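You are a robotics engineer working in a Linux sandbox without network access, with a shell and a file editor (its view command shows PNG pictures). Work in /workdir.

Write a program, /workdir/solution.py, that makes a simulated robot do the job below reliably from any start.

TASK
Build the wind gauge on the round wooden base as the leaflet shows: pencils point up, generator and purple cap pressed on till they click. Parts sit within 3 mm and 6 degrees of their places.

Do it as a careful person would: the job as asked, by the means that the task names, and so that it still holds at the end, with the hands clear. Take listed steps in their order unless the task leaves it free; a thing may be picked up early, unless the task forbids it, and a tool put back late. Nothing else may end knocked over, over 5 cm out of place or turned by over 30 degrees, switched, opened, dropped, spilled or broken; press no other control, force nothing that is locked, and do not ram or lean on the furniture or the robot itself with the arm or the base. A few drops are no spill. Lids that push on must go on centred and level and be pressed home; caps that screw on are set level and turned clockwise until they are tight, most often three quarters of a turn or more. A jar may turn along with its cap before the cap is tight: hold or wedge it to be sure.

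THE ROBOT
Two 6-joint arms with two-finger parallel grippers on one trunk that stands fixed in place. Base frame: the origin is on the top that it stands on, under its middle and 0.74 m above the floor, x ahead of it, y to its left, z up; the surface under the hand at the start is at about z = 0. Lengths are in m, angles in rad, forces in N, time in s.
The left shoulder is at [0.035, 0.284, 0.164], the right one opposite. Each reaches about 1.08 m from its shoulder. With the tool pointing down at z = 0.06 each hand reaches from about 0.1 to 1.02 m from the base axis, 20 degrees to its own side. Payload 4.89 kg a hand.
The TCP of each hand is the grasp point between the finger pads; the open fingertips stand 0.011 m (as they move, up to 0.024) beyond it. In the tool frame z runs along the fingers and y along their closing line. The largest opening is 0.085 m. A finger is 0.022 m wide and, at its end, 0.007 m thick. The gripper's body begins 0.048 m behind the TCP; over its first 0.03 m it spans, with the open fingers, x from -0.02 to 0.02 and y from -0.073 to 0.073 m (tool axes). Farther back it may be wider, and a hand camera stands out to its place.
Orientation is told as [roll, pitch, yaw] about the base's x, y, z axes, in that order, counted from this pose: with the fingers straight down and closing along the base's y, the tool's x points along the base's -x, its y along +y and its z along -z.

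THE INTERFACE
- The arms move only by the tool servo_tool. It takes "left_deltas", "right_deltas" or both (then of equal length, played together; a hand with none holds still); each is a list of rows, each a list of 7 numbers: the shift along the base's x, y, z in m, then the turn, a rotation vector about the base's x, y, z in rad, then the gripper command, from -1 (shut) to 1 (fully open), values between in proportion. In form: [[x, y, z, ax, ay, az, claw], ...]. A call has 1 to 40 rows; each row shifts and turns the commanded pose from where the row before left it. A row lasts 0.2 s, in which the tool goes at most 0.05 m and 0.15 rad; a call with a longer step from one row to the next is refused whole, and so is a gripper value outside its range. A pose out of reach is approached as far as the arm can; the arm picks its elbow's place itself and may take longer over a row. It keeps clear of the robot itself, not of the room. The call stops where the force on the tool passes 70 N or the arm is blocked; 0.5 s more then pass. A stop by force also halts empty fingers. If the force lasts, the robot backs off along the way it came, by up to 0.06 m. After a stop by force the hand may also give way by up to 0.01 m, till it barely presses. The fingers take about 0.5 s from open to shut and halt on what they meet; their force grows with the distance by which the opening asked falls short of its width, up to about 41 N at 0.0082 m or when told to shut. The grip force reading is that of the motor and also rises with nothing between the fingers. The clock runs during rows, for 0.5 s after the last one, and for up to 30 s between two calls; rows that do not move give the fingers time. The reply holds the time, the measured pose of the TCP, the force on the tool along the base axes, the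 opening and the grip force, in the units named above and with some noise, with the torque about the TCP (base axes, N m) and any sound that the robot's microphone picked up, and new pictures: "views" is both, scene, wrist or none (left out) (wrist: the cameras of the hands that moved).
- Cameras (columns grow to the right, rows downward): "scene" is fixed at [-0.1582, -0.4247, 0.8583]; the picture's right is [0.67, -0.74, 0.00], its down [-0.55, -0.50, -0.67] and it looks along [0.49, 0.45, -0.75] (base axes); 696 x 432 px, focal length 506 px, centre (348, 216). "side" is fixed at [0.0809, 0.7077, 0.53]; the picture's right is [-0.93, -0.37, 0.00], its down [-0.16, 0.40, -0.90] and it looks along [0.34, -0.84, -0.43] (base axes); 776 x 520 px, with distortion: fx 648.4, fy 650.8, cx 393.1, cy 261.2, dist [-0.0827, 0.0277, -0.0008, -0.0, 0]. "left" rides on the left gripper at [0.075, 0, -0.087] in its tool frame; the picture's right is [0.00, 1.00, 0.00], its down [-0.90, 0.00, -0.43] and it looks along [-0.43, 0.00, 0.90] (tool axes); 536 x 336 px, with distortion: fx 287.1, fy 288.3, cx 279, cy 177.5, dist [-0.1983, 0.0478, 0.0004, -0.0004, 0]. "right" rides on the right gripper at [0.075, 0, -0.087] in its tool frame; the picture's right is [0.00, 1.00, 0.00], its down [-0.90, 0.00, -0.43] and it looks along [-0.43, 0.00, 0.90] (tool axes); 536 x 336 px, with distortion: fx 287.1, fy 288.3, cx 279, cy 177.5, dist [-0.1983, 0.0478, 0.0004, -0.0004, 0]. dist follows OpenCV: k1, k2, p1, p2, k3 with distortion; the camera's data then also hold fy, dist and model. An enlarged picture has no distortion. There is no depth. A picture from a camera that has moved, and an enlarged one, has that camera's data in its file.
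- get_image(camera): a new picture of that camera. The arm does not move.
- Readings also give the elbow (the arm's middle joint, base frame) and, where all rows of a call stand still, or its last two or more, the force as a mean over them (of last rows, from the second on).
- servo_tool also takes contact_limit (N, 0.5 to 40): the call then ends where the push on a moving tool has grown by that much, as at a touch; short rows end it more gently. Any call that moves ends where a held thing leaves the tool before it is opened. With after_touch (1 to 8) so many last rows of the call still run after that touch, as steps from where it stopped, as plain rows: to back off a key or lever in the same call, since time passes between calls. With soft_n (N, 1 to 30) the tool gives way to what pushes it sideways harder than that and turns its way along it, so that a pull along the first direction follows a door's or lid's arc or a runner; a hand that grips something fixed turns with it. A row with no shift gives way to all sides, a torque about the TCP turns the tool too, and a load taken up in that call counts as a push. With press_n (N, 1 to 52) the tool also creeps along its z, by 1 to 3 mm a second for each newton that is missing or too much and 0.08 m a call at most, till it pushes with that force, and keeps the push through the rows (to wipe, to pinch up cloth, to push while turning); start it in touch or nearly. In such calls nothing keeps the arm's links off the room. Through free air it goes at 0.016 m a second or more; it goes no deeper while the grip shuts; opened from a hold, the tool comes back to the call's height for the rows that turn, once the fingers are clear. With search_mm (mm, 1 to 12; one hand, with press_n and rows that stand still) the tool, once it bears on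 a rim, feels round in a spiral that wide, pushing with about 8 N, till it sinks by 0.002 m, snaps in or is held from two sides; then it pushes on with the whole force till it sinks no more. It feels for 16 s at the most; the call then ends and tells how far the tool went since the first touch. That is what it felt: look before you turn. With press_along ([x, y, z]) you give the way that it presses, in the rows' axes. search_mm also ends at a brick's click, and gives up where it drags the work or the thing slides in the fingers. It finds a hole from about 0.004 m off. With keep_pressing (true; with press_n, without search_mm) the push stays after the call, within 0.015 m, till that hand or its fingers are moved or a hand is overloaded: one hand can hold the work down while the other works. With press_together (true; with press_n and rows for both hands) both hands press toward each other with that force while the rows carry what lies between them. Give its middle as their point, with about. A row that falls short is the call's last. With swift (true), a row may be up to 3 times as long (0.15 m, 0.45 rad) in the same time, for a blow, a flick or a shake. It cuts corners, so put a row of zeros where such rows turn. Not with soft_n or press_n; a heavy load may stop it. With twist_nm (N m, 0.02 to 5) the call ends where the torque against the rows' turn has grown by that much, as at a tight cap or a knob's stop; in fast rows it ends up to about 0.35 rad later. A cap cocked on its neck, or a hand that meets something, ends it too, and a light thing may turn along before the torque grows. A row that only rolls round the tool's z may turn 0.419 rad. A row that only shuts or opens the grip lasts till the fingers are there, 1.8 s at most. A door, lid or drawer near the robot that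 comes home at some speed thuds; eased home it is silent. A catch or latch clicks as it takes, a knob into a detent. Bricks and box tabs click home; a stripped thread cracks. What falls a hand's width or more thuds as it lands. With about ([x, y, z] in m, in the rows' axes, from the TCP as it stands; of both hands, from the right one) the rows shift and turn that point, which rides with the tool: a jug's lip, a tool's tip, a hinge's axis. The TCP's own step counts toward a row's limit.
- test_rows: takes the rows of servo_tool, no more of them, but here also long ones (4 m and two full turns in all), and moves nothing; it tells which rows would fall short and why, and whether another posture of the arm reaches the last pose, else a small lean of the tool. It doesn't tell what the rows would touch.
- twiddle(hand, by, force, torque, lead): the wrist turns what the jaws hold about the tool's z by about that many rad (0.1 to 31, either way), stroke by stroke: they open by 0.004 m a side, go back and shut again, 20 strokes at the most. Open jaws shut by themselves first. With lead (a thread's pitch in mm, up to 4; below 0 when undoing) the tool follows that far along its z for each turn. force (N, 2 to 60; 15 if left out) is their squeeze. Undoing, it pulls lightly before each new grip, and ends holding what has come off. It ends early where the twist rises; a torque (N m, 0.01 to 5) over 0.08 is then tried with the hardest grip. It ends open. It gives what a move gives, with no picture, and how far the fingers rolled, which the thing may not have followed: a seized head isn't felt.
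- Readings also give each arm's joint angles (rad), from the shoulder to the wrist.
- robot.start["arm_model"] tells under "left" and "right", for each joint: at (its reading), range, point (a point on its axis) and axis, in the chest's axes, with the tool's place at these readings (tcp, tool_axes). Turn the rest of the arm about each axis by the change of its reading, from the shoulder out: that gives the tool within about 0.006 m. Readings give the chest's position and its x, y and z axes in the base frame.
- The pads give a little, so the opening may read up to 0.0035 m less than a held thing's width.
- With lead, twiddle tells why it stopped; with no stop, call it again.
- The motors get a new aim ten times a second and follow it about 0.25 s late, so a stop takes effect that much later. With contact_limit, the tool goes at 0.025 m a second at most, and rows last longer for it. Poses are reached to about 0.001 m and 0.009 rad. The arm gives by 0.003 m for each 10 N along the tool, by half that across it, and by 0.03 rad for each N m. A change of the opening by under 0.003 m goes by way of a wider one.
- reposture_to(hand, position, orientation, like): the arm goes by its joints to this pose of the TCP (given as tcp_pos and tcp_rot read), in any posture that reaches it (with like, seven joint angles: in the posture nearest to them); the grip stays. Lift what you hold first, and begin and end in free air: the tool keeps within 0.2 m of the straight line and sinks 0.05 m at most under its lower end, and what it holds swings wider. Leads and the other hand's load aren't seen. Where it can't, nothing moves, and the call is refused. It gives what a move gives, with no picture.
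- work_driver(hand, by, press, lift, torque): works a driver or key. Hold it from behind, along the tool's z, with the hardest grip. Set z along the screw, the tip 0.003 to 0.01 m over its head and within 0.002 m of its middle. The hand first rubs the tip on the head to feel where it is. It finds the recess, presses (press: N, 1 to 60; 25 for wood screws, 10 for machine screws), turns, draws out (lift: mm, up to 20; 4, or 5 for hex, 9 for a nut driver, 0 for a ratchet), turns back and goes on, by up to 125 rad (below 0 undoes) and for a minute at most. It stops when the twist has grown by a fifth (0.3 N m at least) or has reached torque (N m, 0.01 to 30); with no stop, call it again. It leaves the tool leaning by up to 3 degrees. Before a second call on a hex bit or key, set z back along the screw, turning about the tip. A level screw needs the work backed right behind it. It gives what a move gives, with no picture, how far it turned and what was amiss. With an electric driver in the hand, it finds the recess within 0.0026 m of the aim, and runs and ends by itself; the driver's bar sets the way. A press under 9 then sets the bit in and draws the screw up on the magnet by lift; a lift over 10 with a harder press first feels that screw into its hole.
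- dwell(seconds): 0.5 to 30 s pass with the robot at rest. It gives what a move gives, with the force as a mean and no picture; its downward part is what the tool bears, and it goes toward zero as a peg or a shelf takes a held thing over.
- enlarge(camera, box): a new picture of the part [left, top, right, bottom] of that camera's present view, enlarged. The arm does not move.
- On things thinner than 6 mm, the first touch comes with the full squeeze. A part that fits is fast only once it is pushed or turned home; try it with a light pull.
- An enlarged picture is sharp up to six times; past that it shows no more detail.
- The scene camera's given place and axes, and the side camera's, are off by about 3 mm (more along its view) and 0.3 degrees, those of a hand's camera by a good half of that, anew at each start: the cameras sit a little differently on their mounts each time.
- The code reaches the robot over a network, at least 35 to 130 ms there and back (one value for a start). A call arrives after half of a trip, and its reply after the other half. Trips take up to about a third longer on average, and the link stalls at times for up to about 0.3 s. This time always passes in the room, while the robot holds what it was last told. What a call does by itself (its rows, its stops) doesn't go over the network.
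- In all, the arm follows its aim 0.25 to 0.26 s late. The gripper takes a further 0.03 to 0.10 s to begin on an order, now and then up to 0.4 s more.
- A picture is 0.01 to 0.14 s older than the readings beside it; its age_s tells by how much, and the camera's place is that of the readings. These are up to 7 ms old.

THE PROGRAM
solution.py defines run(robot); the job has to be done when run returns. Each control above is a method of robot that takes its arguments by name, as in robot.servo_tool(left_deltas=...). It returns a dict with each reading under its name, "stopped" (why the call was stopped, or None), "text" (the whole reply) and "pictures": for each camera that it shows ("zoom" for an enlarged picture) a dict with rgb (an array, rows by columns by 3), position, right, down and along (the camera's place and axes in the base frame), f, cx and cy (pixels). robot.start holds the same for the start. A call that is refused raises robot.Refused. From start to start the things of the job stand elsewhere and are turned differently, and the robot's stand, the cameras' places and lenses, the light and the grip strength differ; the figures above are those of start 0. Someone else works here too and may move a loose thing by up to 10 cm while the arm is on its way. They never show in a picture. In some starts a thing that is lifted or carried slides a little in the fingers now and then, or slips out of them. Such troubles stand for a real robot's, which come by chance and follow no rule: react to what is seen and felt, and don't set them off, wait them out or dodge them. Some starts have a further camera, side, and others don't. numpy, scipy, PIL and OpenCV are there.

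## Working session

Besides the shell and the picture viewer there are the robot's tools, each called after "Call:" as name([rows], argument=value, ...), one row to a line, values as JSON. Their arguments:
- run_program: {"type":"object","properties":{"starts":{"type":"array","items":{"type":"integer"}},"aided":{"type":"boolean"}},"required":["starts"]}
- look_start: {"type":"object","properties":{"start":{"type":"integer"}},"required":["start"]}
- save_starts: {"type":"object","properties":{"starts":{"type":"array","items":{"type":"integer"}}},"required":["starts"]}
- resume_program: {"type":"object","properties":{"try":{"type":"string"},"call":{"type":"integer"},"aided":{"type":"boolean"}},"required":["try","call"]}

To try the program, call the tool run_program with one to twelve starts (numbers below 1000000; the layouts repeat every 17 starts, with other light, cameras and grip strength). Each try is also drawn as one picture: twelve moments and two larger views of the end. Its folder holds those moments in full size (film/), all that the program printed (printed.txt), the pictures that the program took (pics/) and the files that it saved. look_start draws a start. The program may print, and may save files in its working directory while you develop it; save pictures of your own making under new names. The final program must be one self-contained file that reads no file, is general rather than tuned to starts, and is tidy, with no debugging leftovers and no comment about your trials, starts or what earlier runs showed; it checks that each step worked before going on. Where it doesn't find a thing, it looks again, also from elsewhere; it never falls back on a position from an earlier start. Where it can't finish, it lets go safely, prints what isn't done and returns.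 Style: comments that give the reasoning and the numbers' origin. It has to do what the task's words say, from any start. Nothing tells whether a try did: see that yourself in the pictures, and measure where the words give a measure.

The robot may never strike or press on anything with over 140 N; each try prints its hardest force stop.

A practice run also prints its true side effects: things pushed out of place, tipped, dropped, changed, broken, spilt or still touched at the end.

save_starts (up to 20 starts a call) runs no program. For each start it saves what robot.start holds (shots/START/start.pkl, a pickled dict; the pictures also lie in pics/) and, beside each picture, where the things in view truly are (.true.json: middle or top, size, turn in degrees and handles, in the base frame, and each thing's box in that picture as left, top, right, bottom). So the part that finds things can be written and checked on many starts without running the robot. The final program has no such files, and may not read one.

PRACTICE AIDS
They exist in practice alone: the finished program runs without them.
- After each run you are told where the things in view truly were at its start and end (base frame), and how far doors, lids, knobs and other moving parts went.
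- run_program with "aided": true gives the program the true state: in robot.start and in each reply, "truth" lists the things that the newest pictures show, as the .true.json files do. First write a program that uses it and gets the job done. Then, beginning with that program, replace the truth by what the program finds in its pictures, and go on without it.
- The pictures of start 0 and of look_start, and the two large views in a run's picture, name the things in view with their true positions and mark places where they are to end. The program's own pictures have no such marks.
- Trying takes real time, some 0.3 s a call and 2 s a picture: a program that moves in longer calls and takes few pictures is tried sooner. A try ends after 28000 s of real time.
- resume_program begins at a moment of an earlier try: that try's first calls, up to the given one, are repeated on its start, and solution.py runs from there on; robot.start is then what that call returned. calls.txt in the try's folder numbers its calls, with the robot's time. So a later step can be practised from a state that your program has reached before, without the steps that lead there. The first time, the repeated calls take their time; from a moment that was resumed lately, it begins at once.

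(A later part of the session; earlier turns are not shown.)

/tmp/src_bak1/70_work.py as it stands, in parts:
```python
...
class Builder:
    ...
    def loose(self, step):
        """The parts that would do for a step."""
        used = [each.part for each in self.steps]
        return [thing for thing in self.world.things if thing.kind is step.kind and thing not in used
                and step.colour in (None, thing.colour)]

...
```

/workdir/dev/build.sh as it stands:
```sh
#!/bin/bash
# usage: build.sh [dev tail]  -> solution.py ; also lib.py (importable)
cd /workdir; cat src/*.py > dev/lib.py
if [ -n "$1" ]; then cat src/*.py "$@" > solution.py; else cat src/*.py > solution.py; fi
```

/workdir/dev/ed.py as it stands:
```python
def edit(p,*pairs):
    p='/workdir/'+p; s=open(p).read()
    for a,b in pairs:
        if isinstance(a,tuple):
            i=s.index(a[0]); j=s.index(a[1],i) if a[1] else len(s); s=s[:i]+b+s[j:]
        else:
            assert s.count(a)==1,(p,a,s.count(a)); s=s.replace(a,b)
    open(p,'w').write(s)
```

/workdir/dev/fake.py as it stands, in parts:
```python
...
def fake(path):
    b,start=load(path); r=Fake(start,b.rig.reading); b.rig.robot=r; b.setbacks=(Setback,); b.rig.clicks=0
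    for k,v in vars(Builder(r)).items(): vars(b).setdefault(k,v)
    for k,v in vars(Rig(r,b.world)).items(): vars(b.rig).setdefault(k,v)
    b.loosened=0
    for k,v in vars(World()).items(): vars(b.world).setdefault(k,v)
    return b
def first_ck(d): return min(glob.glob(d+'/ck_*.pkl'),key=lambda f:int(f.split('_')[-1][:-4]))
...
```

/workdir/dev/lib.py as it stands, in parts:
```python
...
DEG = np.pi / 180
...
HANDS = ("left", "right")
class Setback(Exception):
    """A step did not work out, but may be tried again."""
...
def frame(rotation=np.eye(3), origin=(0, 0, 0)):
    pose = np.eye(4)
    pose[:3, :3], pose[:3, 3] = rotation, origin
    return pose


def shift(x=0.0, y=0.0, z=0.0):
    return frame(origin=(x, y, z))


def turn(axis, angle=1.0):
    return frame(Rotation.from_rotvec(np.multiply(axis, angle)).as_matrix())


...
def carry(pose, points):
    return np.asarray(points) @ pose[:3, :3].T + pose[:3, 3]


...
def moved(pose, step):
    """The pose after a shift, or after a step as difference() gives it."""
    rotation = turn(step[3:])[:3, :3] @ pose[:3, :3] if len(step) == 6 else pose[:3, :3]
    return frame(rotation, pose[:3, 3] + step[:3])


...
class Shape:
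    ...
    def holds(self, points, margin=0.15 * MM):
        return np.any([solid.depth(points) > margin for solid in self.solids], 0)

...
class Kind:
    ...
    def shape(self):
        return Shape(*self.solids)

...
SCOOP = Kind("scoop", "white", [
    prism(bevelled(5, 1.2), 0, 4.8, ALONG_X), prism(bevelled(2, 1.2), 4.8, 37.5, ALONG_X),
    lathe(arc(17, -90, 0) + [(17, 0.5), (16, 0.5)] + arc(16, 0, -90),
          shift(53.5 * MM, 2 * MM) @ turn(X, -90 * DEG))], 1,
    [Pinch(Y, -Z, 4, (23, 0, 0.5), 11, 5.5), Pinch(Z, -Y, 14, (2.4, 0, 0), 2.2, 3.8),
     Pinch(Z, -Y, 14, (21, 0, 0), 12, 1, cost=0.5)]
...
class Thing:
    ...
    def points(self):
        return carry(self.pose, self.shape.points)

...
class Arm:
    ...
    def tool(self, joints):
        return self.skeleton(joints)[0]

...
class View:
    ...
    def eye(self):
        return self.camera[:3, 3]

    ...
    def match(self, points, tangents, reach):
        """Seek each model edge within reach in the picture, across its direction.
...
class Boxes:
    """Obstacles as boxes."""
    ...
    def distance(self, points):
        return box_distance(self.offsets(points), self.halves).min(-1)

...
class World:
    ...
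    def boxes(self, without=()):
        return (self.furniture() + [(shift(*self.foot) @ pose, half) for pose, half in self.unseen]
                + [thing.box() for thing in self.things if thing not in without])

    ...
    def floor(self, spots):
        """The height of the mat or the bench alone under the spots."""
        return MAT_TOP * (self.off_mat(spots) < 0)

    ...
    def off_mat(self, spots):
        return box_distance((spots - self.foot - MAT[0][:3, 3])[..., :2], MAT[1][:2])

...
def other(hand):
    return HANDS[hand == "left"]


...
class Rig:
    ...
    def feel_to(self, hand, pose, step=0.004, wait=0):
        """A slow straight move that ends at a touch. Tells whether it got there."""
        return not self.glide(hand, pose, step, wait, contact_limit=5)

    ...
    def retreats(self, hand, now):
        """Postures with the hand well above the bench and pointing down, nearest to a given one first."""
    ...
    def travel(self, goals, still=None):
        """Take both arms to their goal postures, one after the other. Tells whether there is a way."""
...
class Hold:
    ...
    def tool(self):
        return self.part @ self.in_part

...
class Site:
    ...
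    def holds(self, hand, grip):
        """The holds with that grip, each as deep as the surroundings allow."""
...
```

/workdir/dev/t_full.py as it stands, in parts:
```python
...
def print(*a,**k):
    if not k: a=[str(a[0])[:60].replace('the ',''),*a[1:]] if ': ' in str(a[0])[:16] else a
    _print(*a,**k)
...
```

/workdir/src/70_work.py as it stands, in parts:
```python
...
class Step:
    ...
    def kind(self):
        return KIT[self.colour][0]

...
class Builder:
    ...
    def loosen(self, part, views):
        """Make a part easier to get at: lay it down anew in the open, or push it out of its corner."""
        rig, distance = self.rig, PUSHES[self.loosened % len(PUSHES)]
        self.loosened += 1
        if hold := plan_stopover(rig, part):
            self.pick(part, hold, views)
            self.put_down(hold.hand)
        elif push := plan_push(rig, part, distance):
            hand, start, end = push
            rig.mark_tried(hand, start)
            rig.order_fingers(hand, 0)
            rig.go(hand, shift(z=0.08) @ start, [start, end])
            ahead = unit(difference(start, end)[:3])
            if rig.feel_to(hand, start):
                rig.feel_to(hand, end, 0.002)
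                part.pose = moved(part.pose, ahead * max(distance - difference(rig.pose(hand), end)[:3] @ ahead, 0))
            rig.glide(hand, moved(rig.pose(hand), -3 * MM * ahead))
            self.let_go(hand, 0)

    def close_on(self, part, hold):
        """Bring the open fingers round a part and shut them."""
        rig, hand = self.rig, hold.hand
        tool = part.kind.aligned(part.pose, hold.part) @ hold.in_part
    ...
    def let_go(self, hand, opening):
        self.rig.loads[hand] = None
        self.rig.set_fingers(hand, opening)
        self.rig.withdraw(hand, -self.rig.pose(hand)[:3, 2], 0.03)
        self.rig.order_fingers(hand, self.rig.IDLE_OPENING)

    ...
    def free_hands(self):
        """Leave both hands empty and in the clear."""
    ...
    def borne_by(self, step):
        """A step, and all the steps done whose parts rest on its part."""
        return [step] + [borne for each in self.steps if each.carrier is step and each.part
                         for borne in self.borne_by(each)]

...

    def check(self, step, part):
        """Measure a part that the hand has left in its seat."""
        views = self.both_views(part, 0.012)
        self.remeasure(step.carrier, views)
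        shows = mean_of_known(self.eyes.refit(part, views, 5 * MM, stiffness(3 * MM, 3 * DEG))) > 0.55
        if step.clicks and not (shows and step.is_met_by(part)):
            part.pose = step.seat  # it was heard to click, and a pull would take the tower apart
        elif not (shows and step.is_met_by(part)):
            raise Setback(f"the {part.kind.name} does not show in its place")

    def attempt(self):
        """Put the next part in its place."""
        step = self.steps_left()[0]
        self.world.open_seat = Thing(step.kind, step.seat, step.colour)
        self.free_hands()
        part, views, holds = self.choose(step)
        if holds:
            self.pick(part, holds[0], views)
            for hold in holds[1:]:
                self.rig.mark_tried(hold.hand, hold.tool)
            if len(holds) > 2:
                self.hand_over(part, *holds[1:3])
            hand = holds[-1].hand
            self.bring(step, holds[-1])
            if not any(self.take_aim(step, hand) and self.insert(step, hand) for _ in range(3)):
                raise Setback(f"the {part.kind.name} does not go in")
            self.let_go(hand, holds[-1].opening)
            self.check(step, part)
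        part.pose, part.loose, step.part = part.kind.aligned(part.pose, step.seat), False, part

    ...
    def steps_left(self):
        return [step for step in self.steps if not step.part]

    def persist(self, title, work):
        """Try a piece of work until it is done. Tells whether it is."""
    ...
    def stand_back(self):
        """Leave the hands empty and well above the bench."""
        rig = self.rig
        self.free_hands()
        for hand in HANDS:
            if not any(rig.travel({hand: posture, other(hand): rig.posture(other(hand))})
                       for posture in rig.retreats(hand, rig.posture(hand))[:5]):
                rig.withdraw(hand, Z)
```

```bash
cd /workdir && cat > /tmp/e3.py <<'EOF'
from ed import edit
edit('src/70_work.py',
('''    def check(self, step, part):
''','''    def straighten(self, step, hand):
        """Steer the tower, by a part that has clicked into it, back over the middle of its base.

        The pencils have so much play that the deck can slide by about 3 mm while things are pressed on.
        """
        rig, (part, _) = self.rig, self.rig.loads[hand]
        base = self.steps[0].carrier.part
        rig.feel_to(hand, moved(rig.pose(hand), (base.middle - part.middle) * (1, 1, 0)), 0.001)
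        way = (part.middle - carry(step.seat, part.shape.middle)) * (1, 1, 0)
        for each in self.borne_by(step.carrier):
            each.part.pose = moved(each.part.pose, way)

    def check(self, step, part):
'''),
('''            self.let_go(hand, holds[-1].opening)
            self.check(step, part)
''','''            if step.clicks:
                self.straighten(step, hand)
            self.let_go(hand, holds[-1].opening)
            self.check(step, part)
'''),
('''        """Leave the hands empty and well above the bench."""
        rig = self.rig
        self.free_hands()
        for hand in HANDS:
            if not any(rig.travel({hand: posture, other(hand): rig.posture(other(hand))})
                       for posture in rig.retreats(hand, rig.posture(hand))[:5]):
''','''        """Leave the hands empty, well above the bench and away from the tower."""
        rig = self.rig
        self.free_hands()
        for hand in HANDS:
            postures = rig.retreats(hand, rig.posture(hand))
            away = np.abs(rig.arms[hand].tool(postures)[:, 1, 3] - self.world.foot[1]) > 0.2
            own_side = postures[:, 0] < 0
            if not any(rig.travel({hand: posture, other(hand): rig.posture(other(hand))})
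                       for posture in postures[away & own_side][:5]):
'''),
('''            self.let_go(hand, 0)

''','''            self.let_go(hand, 0)
        else:
            raise Setback(f"the fingers cannot get at the {part.kind.name}")

'''))
EOF
dev/py /tmp/e3.py && dev/build.sh && cat > dev/e_drop.py <<'EOF'
from fake import *
import re,ld
seed=int(sys.argv[1]); rng=np.random.default_rng(seed); t00=time.time()
runs=[d for d in sorted(glob.glob('/workdir/runs/031_*')) if not d.endswith('83')]
def cks(d): return {m[1]:int(m[2]) for l in open(d+'/log.txt') if (m:=re.match(r'===== (.*) call (\d+)',l))}
up=turn(X,90*DEG); 
scoops={}
for d in runs:
    b=fake(first_ck(d))
    for p in b.world.loose():
        if p.kind is SCOOP and abs(p.pose[2,2])<0.06: scoops.setdefault('up' if p.pose[2,1]>0 else 'down',frame(p.pose[:3,:3]))
O={'pencil':{'lie':up},'sleeve':{'lie':up,'up':np.eye(4)},'deck':{'up':np.eye(4),'over':turn(X,np.pi)},
   'generator':{'lie':up},'hub':{'up':np.eye(4),'over':turn(X,np.pi),'side':up},'scoop':scoops,'disc':{'flat':np.eye(4)},'cap':{'lie':up,'over':turn(X,np.pi),'up':np.eye(4)}}
Builder.ATTEMPTS=7
while time.time()-t00<float(sys.argv[2]):
    d=runs[rng.integers(len(runs))]; C=cks(d); title=list(C)[rng.integers(len(C))]
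    if len(sys.argv)>3 and not re.match(sys.argv[3],title): continue
    b=fake(f'{d}/ck_{C[title]}.pkl'); w=b.world; step=b.steps_left()[0]
    parts=w.loose(step.colour); part=parts[0]
    for q in parts[1:]: q.loose=False
    name=list(O[part.kind.name])[rng.integers(len(O[part.kind.name]))]
    while True:
        pose=shift(*(w.foot+(rng.uniform(-0.2,0.19),rng.uniform(-0.36,0.35),0)))@turn(Z,rng.uniform(0,6.3))@O[part.kind.name][name]@shift(*-part.shape.middle)
        pts=carry(pose,part.shape.points); off=w.off_mat(pts)
        if off.min()<0<w.off_mat(pose[:3,3][None]+0*pts[:1])[0] or (off.min()<0.001 and off.max()>-0.001): continue
        part.pose=shift(z=w.floor(pts).max()-pts[:,2].min())@pose
        if Boxes(w.boxes([part])).distance(part.points()).min()>0.001: break
    at=np.round((part.middle-w.foot)*1000); t0=time.time(); out=io.StringIO()
    with contextlib.redirect_stdout(out): ok=b.persist(title,b.attempt)
    msgs=[l.split(': ')[1][4:] for l in out.getvalue().split('\n') if ': ' in l]
    print('ok  ' if ok else 'FAIL',d[-2:],title,name,at[:2],len(msgs),sorted({m[:34] for m in msgs}),b.rig.robot.worst[:1],round(time.time()-t0),flush=True)
EOF
(dev/py dev/e_drop.py 0 420 > /tmp/y0.txt 2>&1 &  dev/py dev/e_drop.py 1 420 > /tmp/y1.txt 2>&1; wait); cat /tmp/y0.txt /tmp/y1.txt | awk '{print $1}' | sort | uniq -c; cat /tmp/y0.txt /tmp/y1.txt | grep -v "\] 0 \[\] \[\]" | sort | cut -c1-190
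```

```text
      4 FAIL
    119 ok
FAIL 77 pencil 1 lie [-195.  146.] 7 ['fingers cannot get at the pencil'] [] 57
FAIL 77 pencil 3 lie [ 167. -174.] 7 ['fingers cannot get at the pencil', 'pencil had to be moved to get a gr'] [] 67
FAIL 78 cap over [-183.  224.] 7 ['fingers cannot get at the cap'] [] 45
FAIL 84 pencil 1 lie [-182.  257.] 7 ['fingers cannot get at the pencil'] [] 59
ok   73 cap over [ 182. -220.] 1 ['cap had to be moved to get a grip '] [] 14
ok   76 pencil 1 lie [  80. -349.] 2 ['pencil had to be moved to get a gr'] [] 21
ok   77 pencil 3 lie [ 168. -218.] 1 ['pencil had to be moved to get a gr'] [] 14
ok   80 cap over [-150. -202.] 2 ['cap had to be moved to get a grip '] [] 16
```

```bash
cd /workdir && wc -l src/*.py solution.py && awk 'length>120' solution.py | head; ls dev; ls runs | tail -15
```

```text
   112 src/10_head.py
   192 src/20_shapes.py
   150 src/30_parts.py
   168 src/40_arms.py
   374 src/45_vision.py
   219 src/46_finding.py
   159 src/48_room.py
   363 src/50_rig.py
   280 src/55_grips.py
   265 src/60_eyes.py
   382 src/70_work.py
    11 src/80_run.py
  2675 solution.py
  5350 total
aid.py
anlog.py
base.py
build.sh
dimfit.py
e_1.py
e_arm.py
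e_black.py
e_bowl.py
e_col.py
e_drop.py
e_fake.py
e_fit.py
e_gen.py
e_grips.py
e_id.py
e_leaf.py
e_log.py
e_p2.py
e_p3.py
e_plan.py
e_push2.py
e_r1.py
e_rec.py
e_reg.py
e_roll.py
e_seat.py
e_shelf.py
e_shelf2.py
e_shelf3.py
e_shy.py
e_shy2.py
e_spike.py
e_st.py
e_v1.py
e_v2.py
e_v3.py
e_v4.py
e_wary.py
e_why.py
e_yel.py
e_yel2.py
e_yel3.py
ed.py
err10.pkl
fake.py
fk
harness.py
ld.py
lg
lib.py
makers.py
meas.py
pics.py
py
sheet.py
survey1.pkl
survey10.pkl
survey11.pkl
survey12.pkl
survey14.pkl
survey15.pkl
survey16.pkl
survey2.pkl
survey4.pkl
survey5.pkl
survey6.pkl
survey7.pkl
survey8.pkl
t_aid.py
t_arm.py
t_collect.py
t_ctl.py
t_full.py
t_leaf.py
t_probe.py
t_survey.py
t_survey2.py
030_start62
030_start64
030_start65
031_start68
031_start70
031_start71
031_start73
031_start75
031_start76
031_start77
031_start78
031_start80
031_start82
031_start83
031_start84
```

```bash
cd /workdir && cat src/80_run.py && cat dev/harness.py dev/t_full.py dev/build.sh
```

```text
def run(robot):
    builder = Builder(robot)
    if not builder.persist("survey", builder.survey):
        print("Nothing is done: the wooden base was not found.")
        return
    for _ in range(2 * len(builder.steps)):  # a step has to be done again if its part comes out
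        if not builder.steps_left() or not builder.persist(builder.steps_left()[0].title, builder.attempt):
            break
    builder.persist("standing back", builder.stand_back)
    left = [step.title for step in builder.steps_left()]
    print(f"Not done: {', '.join(left)}." if left else "The wind gauge is built.")

import pickle,time,sys,io,traceback,os
LOG=open('log.txt','w',buffering=1)
def log(*a): print(*a,file=LOG)
np.set_printoptions(precision=2,suppress=True,linewidth=200)
KINDS={k.name:k for k in [BASE,SOCKETS,HOLDER,PEG,STAND,STOPS,*[v[0] for v in KIT.values()]]}
class Proxy:
    def __init__(s,robot,n0=0): s._r=robot; s.start=robot.start; s.Refused=robot.Refused; s.n=n0; s.pics=0; s.t=0; s.truth={}; s.seen={}
    def __getattr__(s,name):
        f=getattr(s._r,name)
        def call(**kw):
            t=time.time(); r=f(**kw); s.t+=time.time()-t
            s.n+=1
            if name=='enlarge': s.pics+=1; s.truth=r.get('truth'); s.seen.update({(t['name'],tuple(t['centre'])):t for t in s.truth or [] if 'centre' in t})
            elif name=='servo_tool':
                h='left' if 'left_deltas' in kw else 'right'; rows=np.array(kw[h+'_deltas'])
                o={k:v for k,v in kw.items() if 'deltas' not in k and k!='press_along'}
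                log(f"   #{s.n} t{r['time']} {h[0]} {len(rows)}r d{rows[:,:3].sum(0)*1000} c{rows[-1,6]:.2f} {o} -> {np.array(r[h+'_tcp_pos'])*1000} F{r.get(h+'_mean force',r[h+'_ft_force'])} op{r[h+'_opening']*1000:.1f}",r['stopped'] or '')
            if 'text' in r and name!='enlarge':
                extra=[l for l in r['text'].split('\n') if not l.startswith(('time','left_','right_','chest','left joints','right joints','truth'))]
                if extra: log('      TEXT',extra,[k for k in r if not k.startswith(('left','right','chest')) and k not in('time','text','pictures','stopped','truth')])
            return r
        return call
class Pk(pickle.Pickler):
    def persistent_id(s,o):
        if isinstance(o,Kind): return ('k',o.name)
        if isinstance(o,Shape): return ('s',[k.name for k in KINDS.values() if k.shape is o][0])
        if isinstance(o,Proxy): return ('r',0)
        if isinstance(o,type) and o.__name__ in globals() and globals()[o.__name__] is o and o.__module__==Kind.__module__: return ('c',o.__name__)
def save(obj,path):
    with open(path,'wb') as f: Pk(f).dump(obj)
def load(path,robot=None):
    class U(pickle.Unpickler):
        def persistent_load(s,p): return {'k':lambda:KINDS[p[1]],'s':lambda:KINDS[p[1]].shape,'r':lambda:robot,'c':lambda:globals()[p[1]]}[p[0]]()
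    return U(open(path,'rb')).load()
View.__getstate__=lambda s:{k:(np.uint8(v) if k=='rgb' else v) for k,v in s.__dict__.items() if k in('rgb','hand','arms','told','camera','focal','centre')}
View.__setstate__=lambda s,d:s.__dict__.update({**d,'rgb':np.float32(d['rgb'])})
def d6(a,b): d=difference(a,b); return np.r_[d[:3]/MM,d[3:]/DEG]
def overlay(view,shape,pose,blockers):
    pts,tg=view.edges_of(shape,pose,blockers); img=cv2.resize(np.uint8(view.rgb),None,fx=2,fy=2,interpolation=cv2.INTER_CUBIC)
    if len(pts):
        for p,q in zip(view.project(carry(pose,pts))[0],support(shape,pose,[view],blockers)[0]):
            cv2.circle(img,tuple(np.int32(((p+0.5)*2-0.5)*16)),14,(255,0,255) if q<0.4 else (0,255,0),-1,cv2.LINE_AA,4)
    return img
CUR={}
def wrap(cls,name,after=None,before=None):
    f=getattr(cls,name)
    def g(s,*a,**k):
        if before: before(s,*a,**k)
        else: log(' >',name)
        r=f(s,*a,**k)
        if after: after(r,s,*a,**k)
        return r
    setattr(cls,name,g)
def _refit(r,s,thing,views,*a,**k):
    n=CUR['robot'].n; CUR['k']=CUR.get('k',0)+1; tag=f"fit{n:03d}_{CUR['k']}_{thing.kind.name}"
    log(f"   {tag} moved{d6(CUR['p'],thing.pose)} at{thing.pose[:3,3]*1000} tilt{np.degrees(angle_between(thing.pose[:3,2],Z)):.1f} sc{np.array(r)}")
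    bl=s.world.near(thing.middle,0.12,[thing])
    cv2.imwrite(tag+'.jpg',np.hstack([cv2.resize(overlay(v,thing.shape,thing.pose,bl),(804,498),interpolation=cv2.INTER_AREA) for v in views])[...,::-1])
    save((thing.kind,CUR['p'],thing.pose,views,a,k,bl),tag+'.pkl')
wrap(Eyes,'refit',_refit,lambda s,t,*a,**k:CUR.update(p=t.pose))
for _n in ('pick','close_on','let_go','hand_over','bring','take_aim','insert','put_down','loosen'): wrap(Builder,_n)
for _n in ('inspect','scan'): wrap(Eyes,_n)
wrap(Builder,'check',lambda r,s,step,part:log('  CHECK',step.title,d6(step.seat,step.kind.aligned(part.pose,step.seat))))
def _init(s,*a): log('  SETBACK',*a); Exception.__init__(s,*a)
Setback.__init__=_init
def desc(h):
    T=h.tool; return f"{h.hand} w{h.grip.width/MM:.0f} lean{np.degrees(angle_between(T[:3,2],-Z)):.0f} az{np.degrees(heading(T[:3,0])):.0f} tip{carry(h.in_part,[0,0,tip_reach(h.grip.width)])/MM} gap{h.gap/MM:.0f} so{h.standoff} c{h.cost:.1f}+{h.grip.cost(h.depth):.1f}"
_plan=plan_grips
def plan_grips(*a,**k):
    t=time.time(); c,holds=_plan(*a,**k); log(f' plan {c:.1f} {time.time()-t:.1f}s')
    for h in holds or []: log('    ',desc(h))
    return c,holds

TK={'half pencil':PENCIL,'spacer sleeve':SLEEVE,'tower deck':DECK,'rotor hub':HUB,'wind scoop':SCOOP,'locking disc':DISC,'small generator':GENERATOR,'spindle cap':CAP}
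def terr(th,truth):
    c=[np.array(t['centre']) for t in truth if TK.get(t['name']) is th.kind]
    return min([length(carry(p,th.shape.middle)-x) for p in th.pose@th.kind.symmetries for x in c],default=1)*1000
_rec=recognise
def recognise(kind,colour,views,spot,world,likely=()):
    t=time.time(); th=_rec(kind,colour,views,spot,world,likely); ev=th.evidence; bl=world.near(spot,0.1)
    CUR['k']=CUR.get('k',0)+1; tag=f"rec{CUR['robot'].n:03d}_{CUR['k']}_{colour}"
    log(f"   {tag} at{th.middle*1000} tilt{np.degrees(angle_between(th.pose[:3,2],Z)):.0f} ev{ev:.0f} like{np.array([likeness(th,v,bl) for v in views])} err{terr(th,CUR['robot'].seen.values()):.1f} t{time.time()-t:.1f}")
    cv2.imwrite(tag+'.jpg',np.hstack([cv2.resize(overlay(v,th.shape,th.pose,bl),(536,332),interpolation=cv2.INTER_AREA) for v in views])[...,::-1])
    save((kind,colour,views,spot,world,likely),tag+'.pkl')
    return th

RESUME=''
STOP=15
def ck(b,p):
    s=b.setbacks; b.setbacks=None; b.eyes.recent=[]; save((b,p.start),f'ck_{p.n}.pkl'); b.setbacks=s
def guarded(f,*a):
    try: f(*a)
    except Setback: raise
    except Exception: traceback.print_exc(file=LOG); raise
_print=print
def print(*a,**k):
    if not k: a=[str(a[0])[:60].replace('the ',''),*a[1:]] if ': ' in str(a[0])[:16] else a
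    _print(*a,**k)
def run(robot):
    t0=time.time()
    if RESUME:
        p=Proxy(robot,int(RESUME.split('_')[-1][:-4])); b,p.start=load(RESUME,p); b.rig.reading={**b.rig.reading,**robot.start}; b.rig.clicks=0; b.world.open_seat=None; b.setbacks=Setback,robot.Refused,ValueError,cv2.error; CUR['robot']=p
    else:
        p=Proxy(robot); CUR['robot']=p; b=Builder(p)
    w=b.world
    try:
        if not RESUME:
            b.persist('survey',b.survey); log('survey short',{c:w.shortage(c) for c in KIT if w.shortage(c)},[(t.colour,round(terr(t,p.seen.values()))) for t in w.loose() if terr(t,p.seen.values())>3])
        for _ in range(30):
            if not b.steps_left() or b.steps.index(b.steps_left()[0])>=STOP: break
            step=b.steps_left()[0]
            ck(b,p); log('=====',step.title,'call',p.n,'pics',p.pics,'real',round(time.time()-t0),'in calls',round(p.t))
            if not b.persist(step.title,lambda:guarded(b.attempt)): break
        ck(b,p)
        b.persist('back',lambda:guarded(b.stand_back))
    except Exception: print(traceback.format_exc()[-300:]); traceback.print_exc(file=LOG)
    log('end call',p.n,'pics',p.pics,'real',round(time.time()-t0),'in calls',round(p.t))
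    print('done',sum(bool(s.part) for s in b.steps))
#!/bin/bash
# usage: build.sh [dev tail]  -> solution.py ; also lib.py (importable)
cd /workdir; cat src/*.py > dev/lib.py
if [ -n "$1" ]; then cat src/*.py "$@" > solution.py; else cat src/*.py > solution.py; fi
```

```bash
cd /workdir && cat dev/fk && dev/build.sh && (time T=300 dev/fk 22 25) 2>&1 | tail -30
```

```text
#!/bin/bash
# run the offline simulator on starts, two at a time
cd /workdir; printf '%s\n' "$@" | xargs -P2 -I{} sh -c 'timeout ${T:-250} dev/py dev/e_fake.py {} > /tmp/fk_{}.txt 2>&1'
for n in "$@"; do cut -c1-160 /tmp/fk_$n.txt | tail -12; done
== 22
  push [  19.43 -246.68   22.19] mouth0.5 ('left', array([  70.09, -233.1 ,   58.42]), array([-84.46, -22.63,   0.  ]))
scoop 4: the scoop had to be moved to get a grip on it
  calls 445 sim 998 cpu 70
no leaflet
== 25
  calls 439 sim 992 cpu 63

real	1m11.066s
user	2m7.001s
sys	0m5.549s
```

```bash
cd /workdir && cat src/70_work.py
```

```text
# --------------------------------------------------------------------------------------------
# The work

HOVER = 0.014  # how far over the mouth of its seat a part is held while the hand takes aim


@dataclass(eq=False)
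class Step:
    """One part's place, given in the frame of the part that carries it."""
    title: str
    colour: str
    carrier: "Step"
    place: np.ndarray
    travel: float  # from where the part begins to go in, down to its seat
    clicks: bool = False
    part: Thing = None  # once it is in place

    @property
    def kind(self):
        return KIT[self.colour][0]

    @property
    def seat(self):
        return self.carrier.part.pose @ self.place

    def miss(self, part):
        """How far a part is off its seat: sideways, in height and in angle."""
        off = inverse(self.seat) @ self.kind.aligned(part.pose, self.seat)
        return length(off[:2, 3]), off[2, 3], length(difference(np.eye(4), off)[3:])

    def is_met_by(self, part):
        """Whether a part sits in the seat.

        The height tells that best, for the part can get so low nowhere else. A scoop sags by 4 degrees.
        """
        aside, height, angle = self.miss(part)
        return aside < 4 * MM and abs(height) < 1.8 * MM and angle < 8 * DEG


def leaflet_steps(base):
    """The leaflet's steps in their order. The heights follow from the parts' sizes."""
    foot = Step("base", "wood", None, np.eye(4), 0, part=base)
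    pencils = [Step(f"pencil {i + 1}", "yellow", foot, shift(*post * MM, 12 * MM), 20 * MM)
               for i, post in enumerate(POSTS)]
    sleeves = [Step(f"sleeve {i + 1}", "green", pencil, shift(z=20 * MM), 68 * MM)
               for i, pencil in enumerate(pencils)]
    deck = Step("deck", "blue", foot, shift(z=72 * MM), 28 * MM)
    generator = Step("generator", "metal", deck, shift(z=8 * MM), 12 * MM, clicks=True)
    hub = Step("hub", "orange", generator, shift(z=27.5 * MM), 35 * MM)
    scoops = [Step(f"scoop {i + 1}", "white" if i else "red", hub,
                   turn(Z, i * 90 * DEG) @ shift(8.3 * MM, 0, 10 * MM), 14 * MM) for i in range(4)]
    disc = Step("disc", "black", generator, shift(z=44.5 * MM), 18 * MM)
    cap = Step("cap", "purple", generator, shift(z=52.5 * MM), 10 * MM, clicks=True)
    return [*pencils, *sleeves, deck, generator, hub, *scoops, disc, cap]


class Builder:
    ATTEMPTS = 25  # at one piece of work

    def __init__(self, robot):
        self.world = World()
        self.rig = Rig(robot, self.world)
        self.eyes = Eyes(self.rig)
        self.steps = []
        self.loosened = 0  # how often, for the present step
        # A picture that shows nothing of what is sought can make the arithmetic fail.
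        self.setbacks = Setback, robot.Refused, ValueError, cv2.error

    # Picking up

    def choose(self, step):
        """A loose part for the step, its close-ups, and the holds that take it to its seat.

        There are no holds if the part is in its seat already.
        """
        self.eyes.search()
        parts = sorted(self.world.loose(step.colour), key=lambda part: length(part.middle - step.seat[:3, 3]))
        for part in parts:
            views = self.eyes.inspect(part)
            if length(part.middle - self.world.open_seat.middle) < part.radius:
                self.remeasure(step.carrier, views)
            if step.is_met_by(part):
                return part, views, []
            if holds := plan_grips(self.rig, part, step.seat)[1]:
                return part, views, holds
        if not parts:
            raise Setback(f"there is no {step.kind.name} to be seen")
        self.loosen(parts[-1], views)
        raise Setback(f"the {step.kind.name} had to be moved to get a grip on it")

    def loosen(self, part, views):
        """Make a part easier to get at: lay it down anew in the open, or push it out of its corner."""
        rig, distance = self.rig, PUSHES[self.loosened % len(PUSHES)]
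        self.loosened += 1
        if hold := plan_stopover(rig, part):
            self.pick(part, hold, views)
            self.put_down(hold.hand)
        elif push := plan_push(rig, part, distance):
            hand, start, end = push
            rig.mark_tried(hand, start)
            rig.order_fingers(hand, 0)
            rig.go(hand, shift(z=0.08) @ start, [start, end])
            ahead = unit(difference(start, end)[:3])
            if rig.feel_to(hand, start):
                rig.feel_to(hand, end, 0.002)
                part.pose = moved(part.pose, ahead * max(distance - difference(rig.pose(hand), end)[:3] @ ahead, 0))
            rig.glide(hand, moved(rig.pose(hand), -3 * MM * ahead))
            self.let_go(hand, 0)
        else:
            raise Setback(f"the fingers cannot get at the {part.kind.name}")

    def close_on(self, part, hold):
        """Bring the open fingers round a part and shut them."""
        rig, hand = self.rig, hold.hand
        tool = part.kind.aligned(part.pose, hold.part) @ hold.in_part
        rig.order_fingers(hand, hold.opening)
        if rig.glide(hand, tool @ shift(z=-0.03), wait=2, contact_limit=5) or not rig.feel_to(hand, tool):
            rig.withdraw(hand, -tool[:3, 2])
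            raise Setback(f"the fingers met something on the way to the {part.kind.name}")
        rig.trim(hand, tool, -tool[:3, 2], tool[:3, 3], 0.7 * MM)
        rig.squeeze(hand, hold.grip.width)
        if not max(hold.grip.width - 4 * MM, 0.75 * hold.grip.width) < rig.opening(hand) < hold.grip.width + 2 * MM:
            self.let_go(hand, hold.opening)
            raise Setback(f"the fingers did not close on the {part.kind.name} as planned")
        # The pads centre what they grip.
        held = inverse(rig.pose(hand)) @ part.kind.aligned(part.pose, hold.part)
        rig.loads[hand] = part, shift(y=-(held @ hold.grip.pinch.pose)[1, 3]) @ held

    def pick(self, part, hold, views):
        rig, hand = self.rig, hold.hand
        rig.mark_tried(hand, hold.tool)
        rig.go(hand, hold.tool @ shift(z=-hold.standoff), [hold.tool])
        rig.rest()
        last_look = rig.snap(hand, part.corners(0.006))
        if self.eyes.refit(part, [last_look, *views], 3 * MM, stiffness(2 * MM, 3 * DEG))[0] < 0.4:
            raise Setback(f"the {part.kind.name} has been moved")
        self.close_on(part, hold)
        if not rig.feel_to(hand, shift(z=0.012) @ rig.pose(hand)):
            self.let_go(hand, hold.opening)
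            raise Setback(f"the {part.kind.name} is caught")
        rig.withdraw(hand, Z)

    def let_go(self, hand, opening):
        self.rig.loads[hand] = None
        self.rig.set_fingers(hand, opening)
        self.rig.withdraw(hand, -self.rig.pose(hand)[:3, 2], 0.03)
        self.rig.order_fingers(hand, self.rig.IDLE_OPENING)

    def measure_held(self, hand, views):
        """Find how the part sits in the fingers now. Tells whether it shows there."""
        self.rig.rest()  # the fingers take a moment to shut after a slip
        self.rig.check_load(hand)
        part, tool = self.rig.loads[hand][0], self.rig.pose(hand)
        # It can slide and turn between the pads, but hardly against them; only a bowl rolls any way.
        firmnesses = [stiffness((6 * MM, 0.5 * MM, 6 * MM), (DEG, 8 * DEG, DEG), tool[:3, :3])]
        firmnesses += [stiffness(6 * MM, 8 * DEG)] if part.kind is SCOOP else []
        shows = mean_of_known(self.eyes.refit(part, views, 18 * MM, *firmnesses)) > 0.55
        if shows:
            self.rig.loads[hand] = part, inverse(tool) @ part.pose
        part.pose = tool @ self.rig.loads[hand][1]
        return shows

    def both_views(self, part, margin):
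        self.rig.rest()
        return [self.rig.snap(hand, part.corners(margin)) for hand in HANDS]

    def hand_over(self, part, give, take):
        rig = self.rig
        postures = {give.hand: rig.arms[give.hand].joints(give.part @ inverse(rig.loads[give.hand][1]))[0],
                    take.hand: rig.arms[take.hand].joints(take.tool @ shift(z=-take.standoff))[0]}
        if np.isnan(list(postures.values())).any() or not rig.travel(postures):
            raise Setback("the hands cannot meet")
        if not self.measure_held(give.hand, self.both_views(part, 0.012)):
            raise Setback(f"the {part.kind.name} does not show in the fingers")
        self.close_on(part, take)
        self.let_go(give.hand, give.opening)

    def put_down(self, hand):
        """Lay what a hand holds on a free spot of the mat."""
        rig, (part, held) = self.rig, self.rig.loads[hand]
        points = np.r_[carry(held, part.shape.points), gripper_points(rig.opening(hand) + 0.012)][::10]
        tool = landing(part, held, rig.opening(hand))[1]
        tools = np.array([shift(*spot) @ turn(Z, yaw * DEG) @ tool
                          for spot in self.world.free_spots() for yaw in range(0, 360, 30)])
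        postures, obstacles = rig.arms[hand].joints(tools), rig.obstacles()
        room = np.minimum(rig.clearance(hand, postures, obstacles, at_work=True), [
            obstacles.distance(carry(each, points)).min() for each in tools])
        # Half-way between the arms, either can take it up again.
        costs = rig.strain(hand, postures) - 100 * np.minimum(room, 0.03) + 3 * np.abs(tools[:, 1, 3])
        for tool in tools[np.argsort(costs)[:20]]:
            if rig.try_to_go(hand, shift(z=0.05 + part.radius) @ tool, [tool]):
                rig.feel_to(hand, shift(z=0.008) @ tool)
                rig.press(hand, -Z, 2, 0.03)
                self.let_go(hand, rig.opening(hand) + 0.012)
                return
        raise Setback(f"there is no place to lay the {part.kind.name} down")

    def free_hands(self):
        """Leave both hands empty and in the clear."""
        rig = self.rig
        for hand in HANDS:
            if rig.clearance(hand, rig.posture(hand), rig.obstacles())[0] < rig.LEAST / 2:
                rig.withdraw(hand, Z)
        for hand in HANDS:
            if rig.loads[hand]:
                self.put_down(hand)
            rig.order_fingers(hand, rig.IDLE_OPENING)

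    # Putting in place

    def over_seat(self, step, hand, like, height):
        """The tool's pose with its part at a height over the seat."""
        return moved(step.kind.aligned(step.seat, like), height * step.seat[:3, 2]) @ inverse(self.rig.loads[hand][1])

    def way_in_and_out(self, step, hand):
        """The arm's postures on the way down to the seat, and on the way back from it."""
        poses = [self.over_seat(step, hand, self.rig.loads[hand][0].pose, height)
                 for height in np.linspace(step.travel + HOVER, 0, 3)]
        postures = self.rig.arms[hand].joints(poses + [poses[-1] @ shift(z=-0.06)])
        return np.r_[[self.rig.posture(hand)], postures[~np.isnan(postures[:, 0])]]

    def bring(self, step, hold):
        """Carry the part to just over where it begins to go in."""
        rig, hand = self.rig, hold.hand
        poses = [self.over_seat(step, hand, hold.part, step.travel + more) for more in np.arange(1, 8) * HOVER]
        gaps = rig.clearance(hand, rig.arms[hand].joints(poses), rig.obstacles())
        rig.go(hand, poses[np.argmax(np.minimum(gaps, 3 * rig.LEAST))], [poses[0]])
        if not rig.feel_to(hand, poses[0], 0.005):
            raise Setback(f"the {step.kind.name} met something over its place")

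    def remeasure(self, step, views):
        """Measure a part of the tower anew; what it carries goes along with it."""
        part = step.part
        for hub in self.borne_by(step)[1:2] if part.kind is GENERATOR else ():
            # Little of it shows under the rotor, but its spindle runs through the hub.
            self.remeasure(hub, views)
            part.pose = moved(part.pose, (hub.part.middle - carry(hub.seat, HUB.shape.middle)) * (1, 1, 0))
        before = part.pose
        turns = (0.5 * DEG, 0.5 * DEG, 5 * DEG if part.kind is HUB else 0.5 * DEG)  # the hub can spin
        scores = self.eyes.refit(part, views, 2 * MM, stiffness((0.5 * MM, 0.5 * MM, 0.1 * MM), turns))
        # Much of the generator is hidden, so that only the other parts can tell of a knock.
        if mean_of_known(scores) < 0.55 and part.kind is not GENERATOR:
            part.pose = before
            self.eyes.refit(part, views, 15 * MM, stiffness((5 * MM, 5 * MM, MM), (2 * DEG, 2 * DEG, 15 * DEG)))
            around = self.world.near(part.middle, 0.1, [part])
            if step in self.steps and mean_of_known([likeness(part, view, around) for view in views]) < 0.3:
                for each in self.borne_by(step):
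                    self.world.forget(each.part)
                    each.part = None
                raise Setback(f"the {part.kind.name} is no longer in its place")
        for each in self.borne_by(step)[1:]:
            each.part.pose = part.pose @ inverse(before) @ each.part.pose

    def borne_by(self, step):
        """A step, and all the steps done whose parts rest on its part."""
        return [step] + [borne for each in self.steps if each.carrier is step and each.part
                         for borne in self.borne_by(each)]

    def take_aim(self, step, hand):
        """Measure the held part and what carries it, both in the same pictures. Tells whether the part shows."""
        rig, (part, _) = self.rig, self.rig.loads[hand]
        carrier, mouth = step.carrier.part, carry(step.seat, (0, 0, step.travel))
        zone = (mouth + part.middle) / 2, length(mouth - part.middle) / 2 + max(part.radius, 0.02)
        rig.rest()
        views = [rig.snap(hand, np.r_[part.corners(0.008), points_round(mouth, 0.015)])]
        busy = self.way_in_and_out(step, hand)
        with suppress(Setback):  # one view is less sure, but the part is lowered gently
            views.append(self.eyes.close_up([part, carrier], views, 0.008, zone, [other(hand)], busy))
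        if not self.measure_held(hand, views):
            return False
        self.remeasure(step.carrier, views)
        return True

    def insert(self, step, hand):
        """Lower the part into its seat, or else take it up again. Tells whether it is seated."""
        rig, (part, _) = self.rig, self.rig.loads[hand]
        down, clicks = -step.seat[:3, 2], rig.clicks

        def over(height):
            return self.over_seat(step, hand, part.pose, height)

        rig.make_room(hand, self.way_in_and_out(step, hand))
        rig.feel_to(hand, over(step.travel + 4 * MM))
        rig.trim(hand, over(0), down, carry(step.seat, (0, 0, step.travel)), 0.25 * MM)
        if step.travel > 0.025:
            rig.feel_to(hand, over(3 * MM), 0.003)
        # The force rises by steps, each only after a look has shown that the part is in line.
        for force in (4, 10, 18, 28, 40) if step.clicks else (4, 8, 14):
            rig.press(hand, down, force, step.miss(part)[1] + 3 * MM)
            if rig.clicks == clicks or not step.clicks:
                self.measure_held(hand, self.both_views(part, 0.01))
            if rig.clicks > clicks and step.clicks:
                rig.press(hand, down, max(force, 15), 2 * MM)  # right home
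                return True
            aside, height, angle = step.miss(part)
            if aside > 2 * MM or angle > 7 * DEG or not -2.5 * MM < height < step.travel * (1.2 if force < 14 else 0.5):
                break
            if not step.clicks and (step.is_met_by(part) or force == 14):
                return True
        rig.glide(hand, moved(rig.pose(hand), down * (height - step.travel - 1.5 * HOVER)), 0.004)
        return False

    def straighten(self, step, hand):
        """Steer the tower, by a part that has clicked into it, back over the middle of its base.

        The pencils have so much play that the deck can slide by about 3 mm while things are pressed on.
        """
        rig, (part, _) = self.rig, self.rig.loads[hand]
        base = self.steps[0].carrier.part
        rig.feel_to(hand, moved(rig.pose(hand), (base.middle - part.middle) * (1, 1, 0)), 0.001)
        way = (part.middle - carry(step.seat, part.shape.middle)) * (1, 1, 0)
        for each in self.borne_by(step.carrier):
            each.part.pose = moved(each.part.pose, way)

    def check(self, step, part):
        """Measure a part that the hand has left in its seat."""
        views = self.both_views(part, 0.012)
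        self.remeasure(step.carrier, views)
        shows = mean_of_known(self.eyes.refit(part, views, 5 * MM, stiffness(3 * MM, 3 * DEG))) > 0.55
        if step.clicks and not (shows and step.is_met_by(part)):
            part.pose = step.seat  # it was heard to click, and a pull would take the tower apart
        elif not (shows and step.is_met_by(part)):
            raise Setback(f"the {part.kind.name} does not show in its place")

    def attempt(self):
        """Put the next part in its place."""
        step = self.steps_left()[0]
        self.world.open_seat = Thing(step.kind, step.seat, step.colour)
        self.free_hands()
        part, views, holds = self.choose(step)
        if holds:
            self.pick(part, holds[0], views)
            for hold in holds[1:]:
                self.rig.mark_tried(hold.hand, hold.tool)
            if len(holds) > 2:
                self.hand_over(part, *holds[1:3])
            hand = holds[-1].hand
            self.bring(step, holds[-1])
            if not any(self.take_aim(step, hand) and self.insert(step, hand) for _ in range(3)):
                raise Setback(f"the {part.kind.name} does not go in")
            if step.clicks:
                self.straighten(step, hand)
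            self.let_go(hand, holds[-1].opening)
            self.check(step, part)
        part.pose, part.loose, step.part = part.kind.aligned(part.pose, step.seat), False, part

    # The whole job

    def survey(self):
        self.steps = leaflet_steps(self.eyes.find_base())
        self.eyes.find_leaflet()
        self.eyes.scan(self.world.work_area())
        self.eyes.search()
        self.world.unseen = []

    def steps_left(self):
        return [step for step in self.steps if not step.part]

    def persist(self, title, work):
        """Try a piece of work until it is done. Tells whether it is."""
        self.rig.tried, self.loosened = {hand: [] for hand in HANDS}, 0
        for _ in range(self.ATTEMPTS):
            try:
                work()
                return True
            except self.setbacks as setback:
                print(f"{title}: {setback}")
        return False

    def stand_back(self):
        """Leave the hands empty, well above the bench and away from the tower."""
        rig = self.rig
        self.free_hands()
        for hand in HANDS:
            postures = rig.retreats(hand, rig.posture(hand))
            away = np.abs(rig.arms[hand].tool(postures)[:, 1, 3] - self.world.foot[1]) > 0.2
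            own_side = postures[:, 0] < 0
            if not any(rig.travel({hand: posture, other(hand): rig.posture(other(hand))})
                       for posture in postures[away & own_side][:5]):
                rig.withdraw(hand, Z)
```

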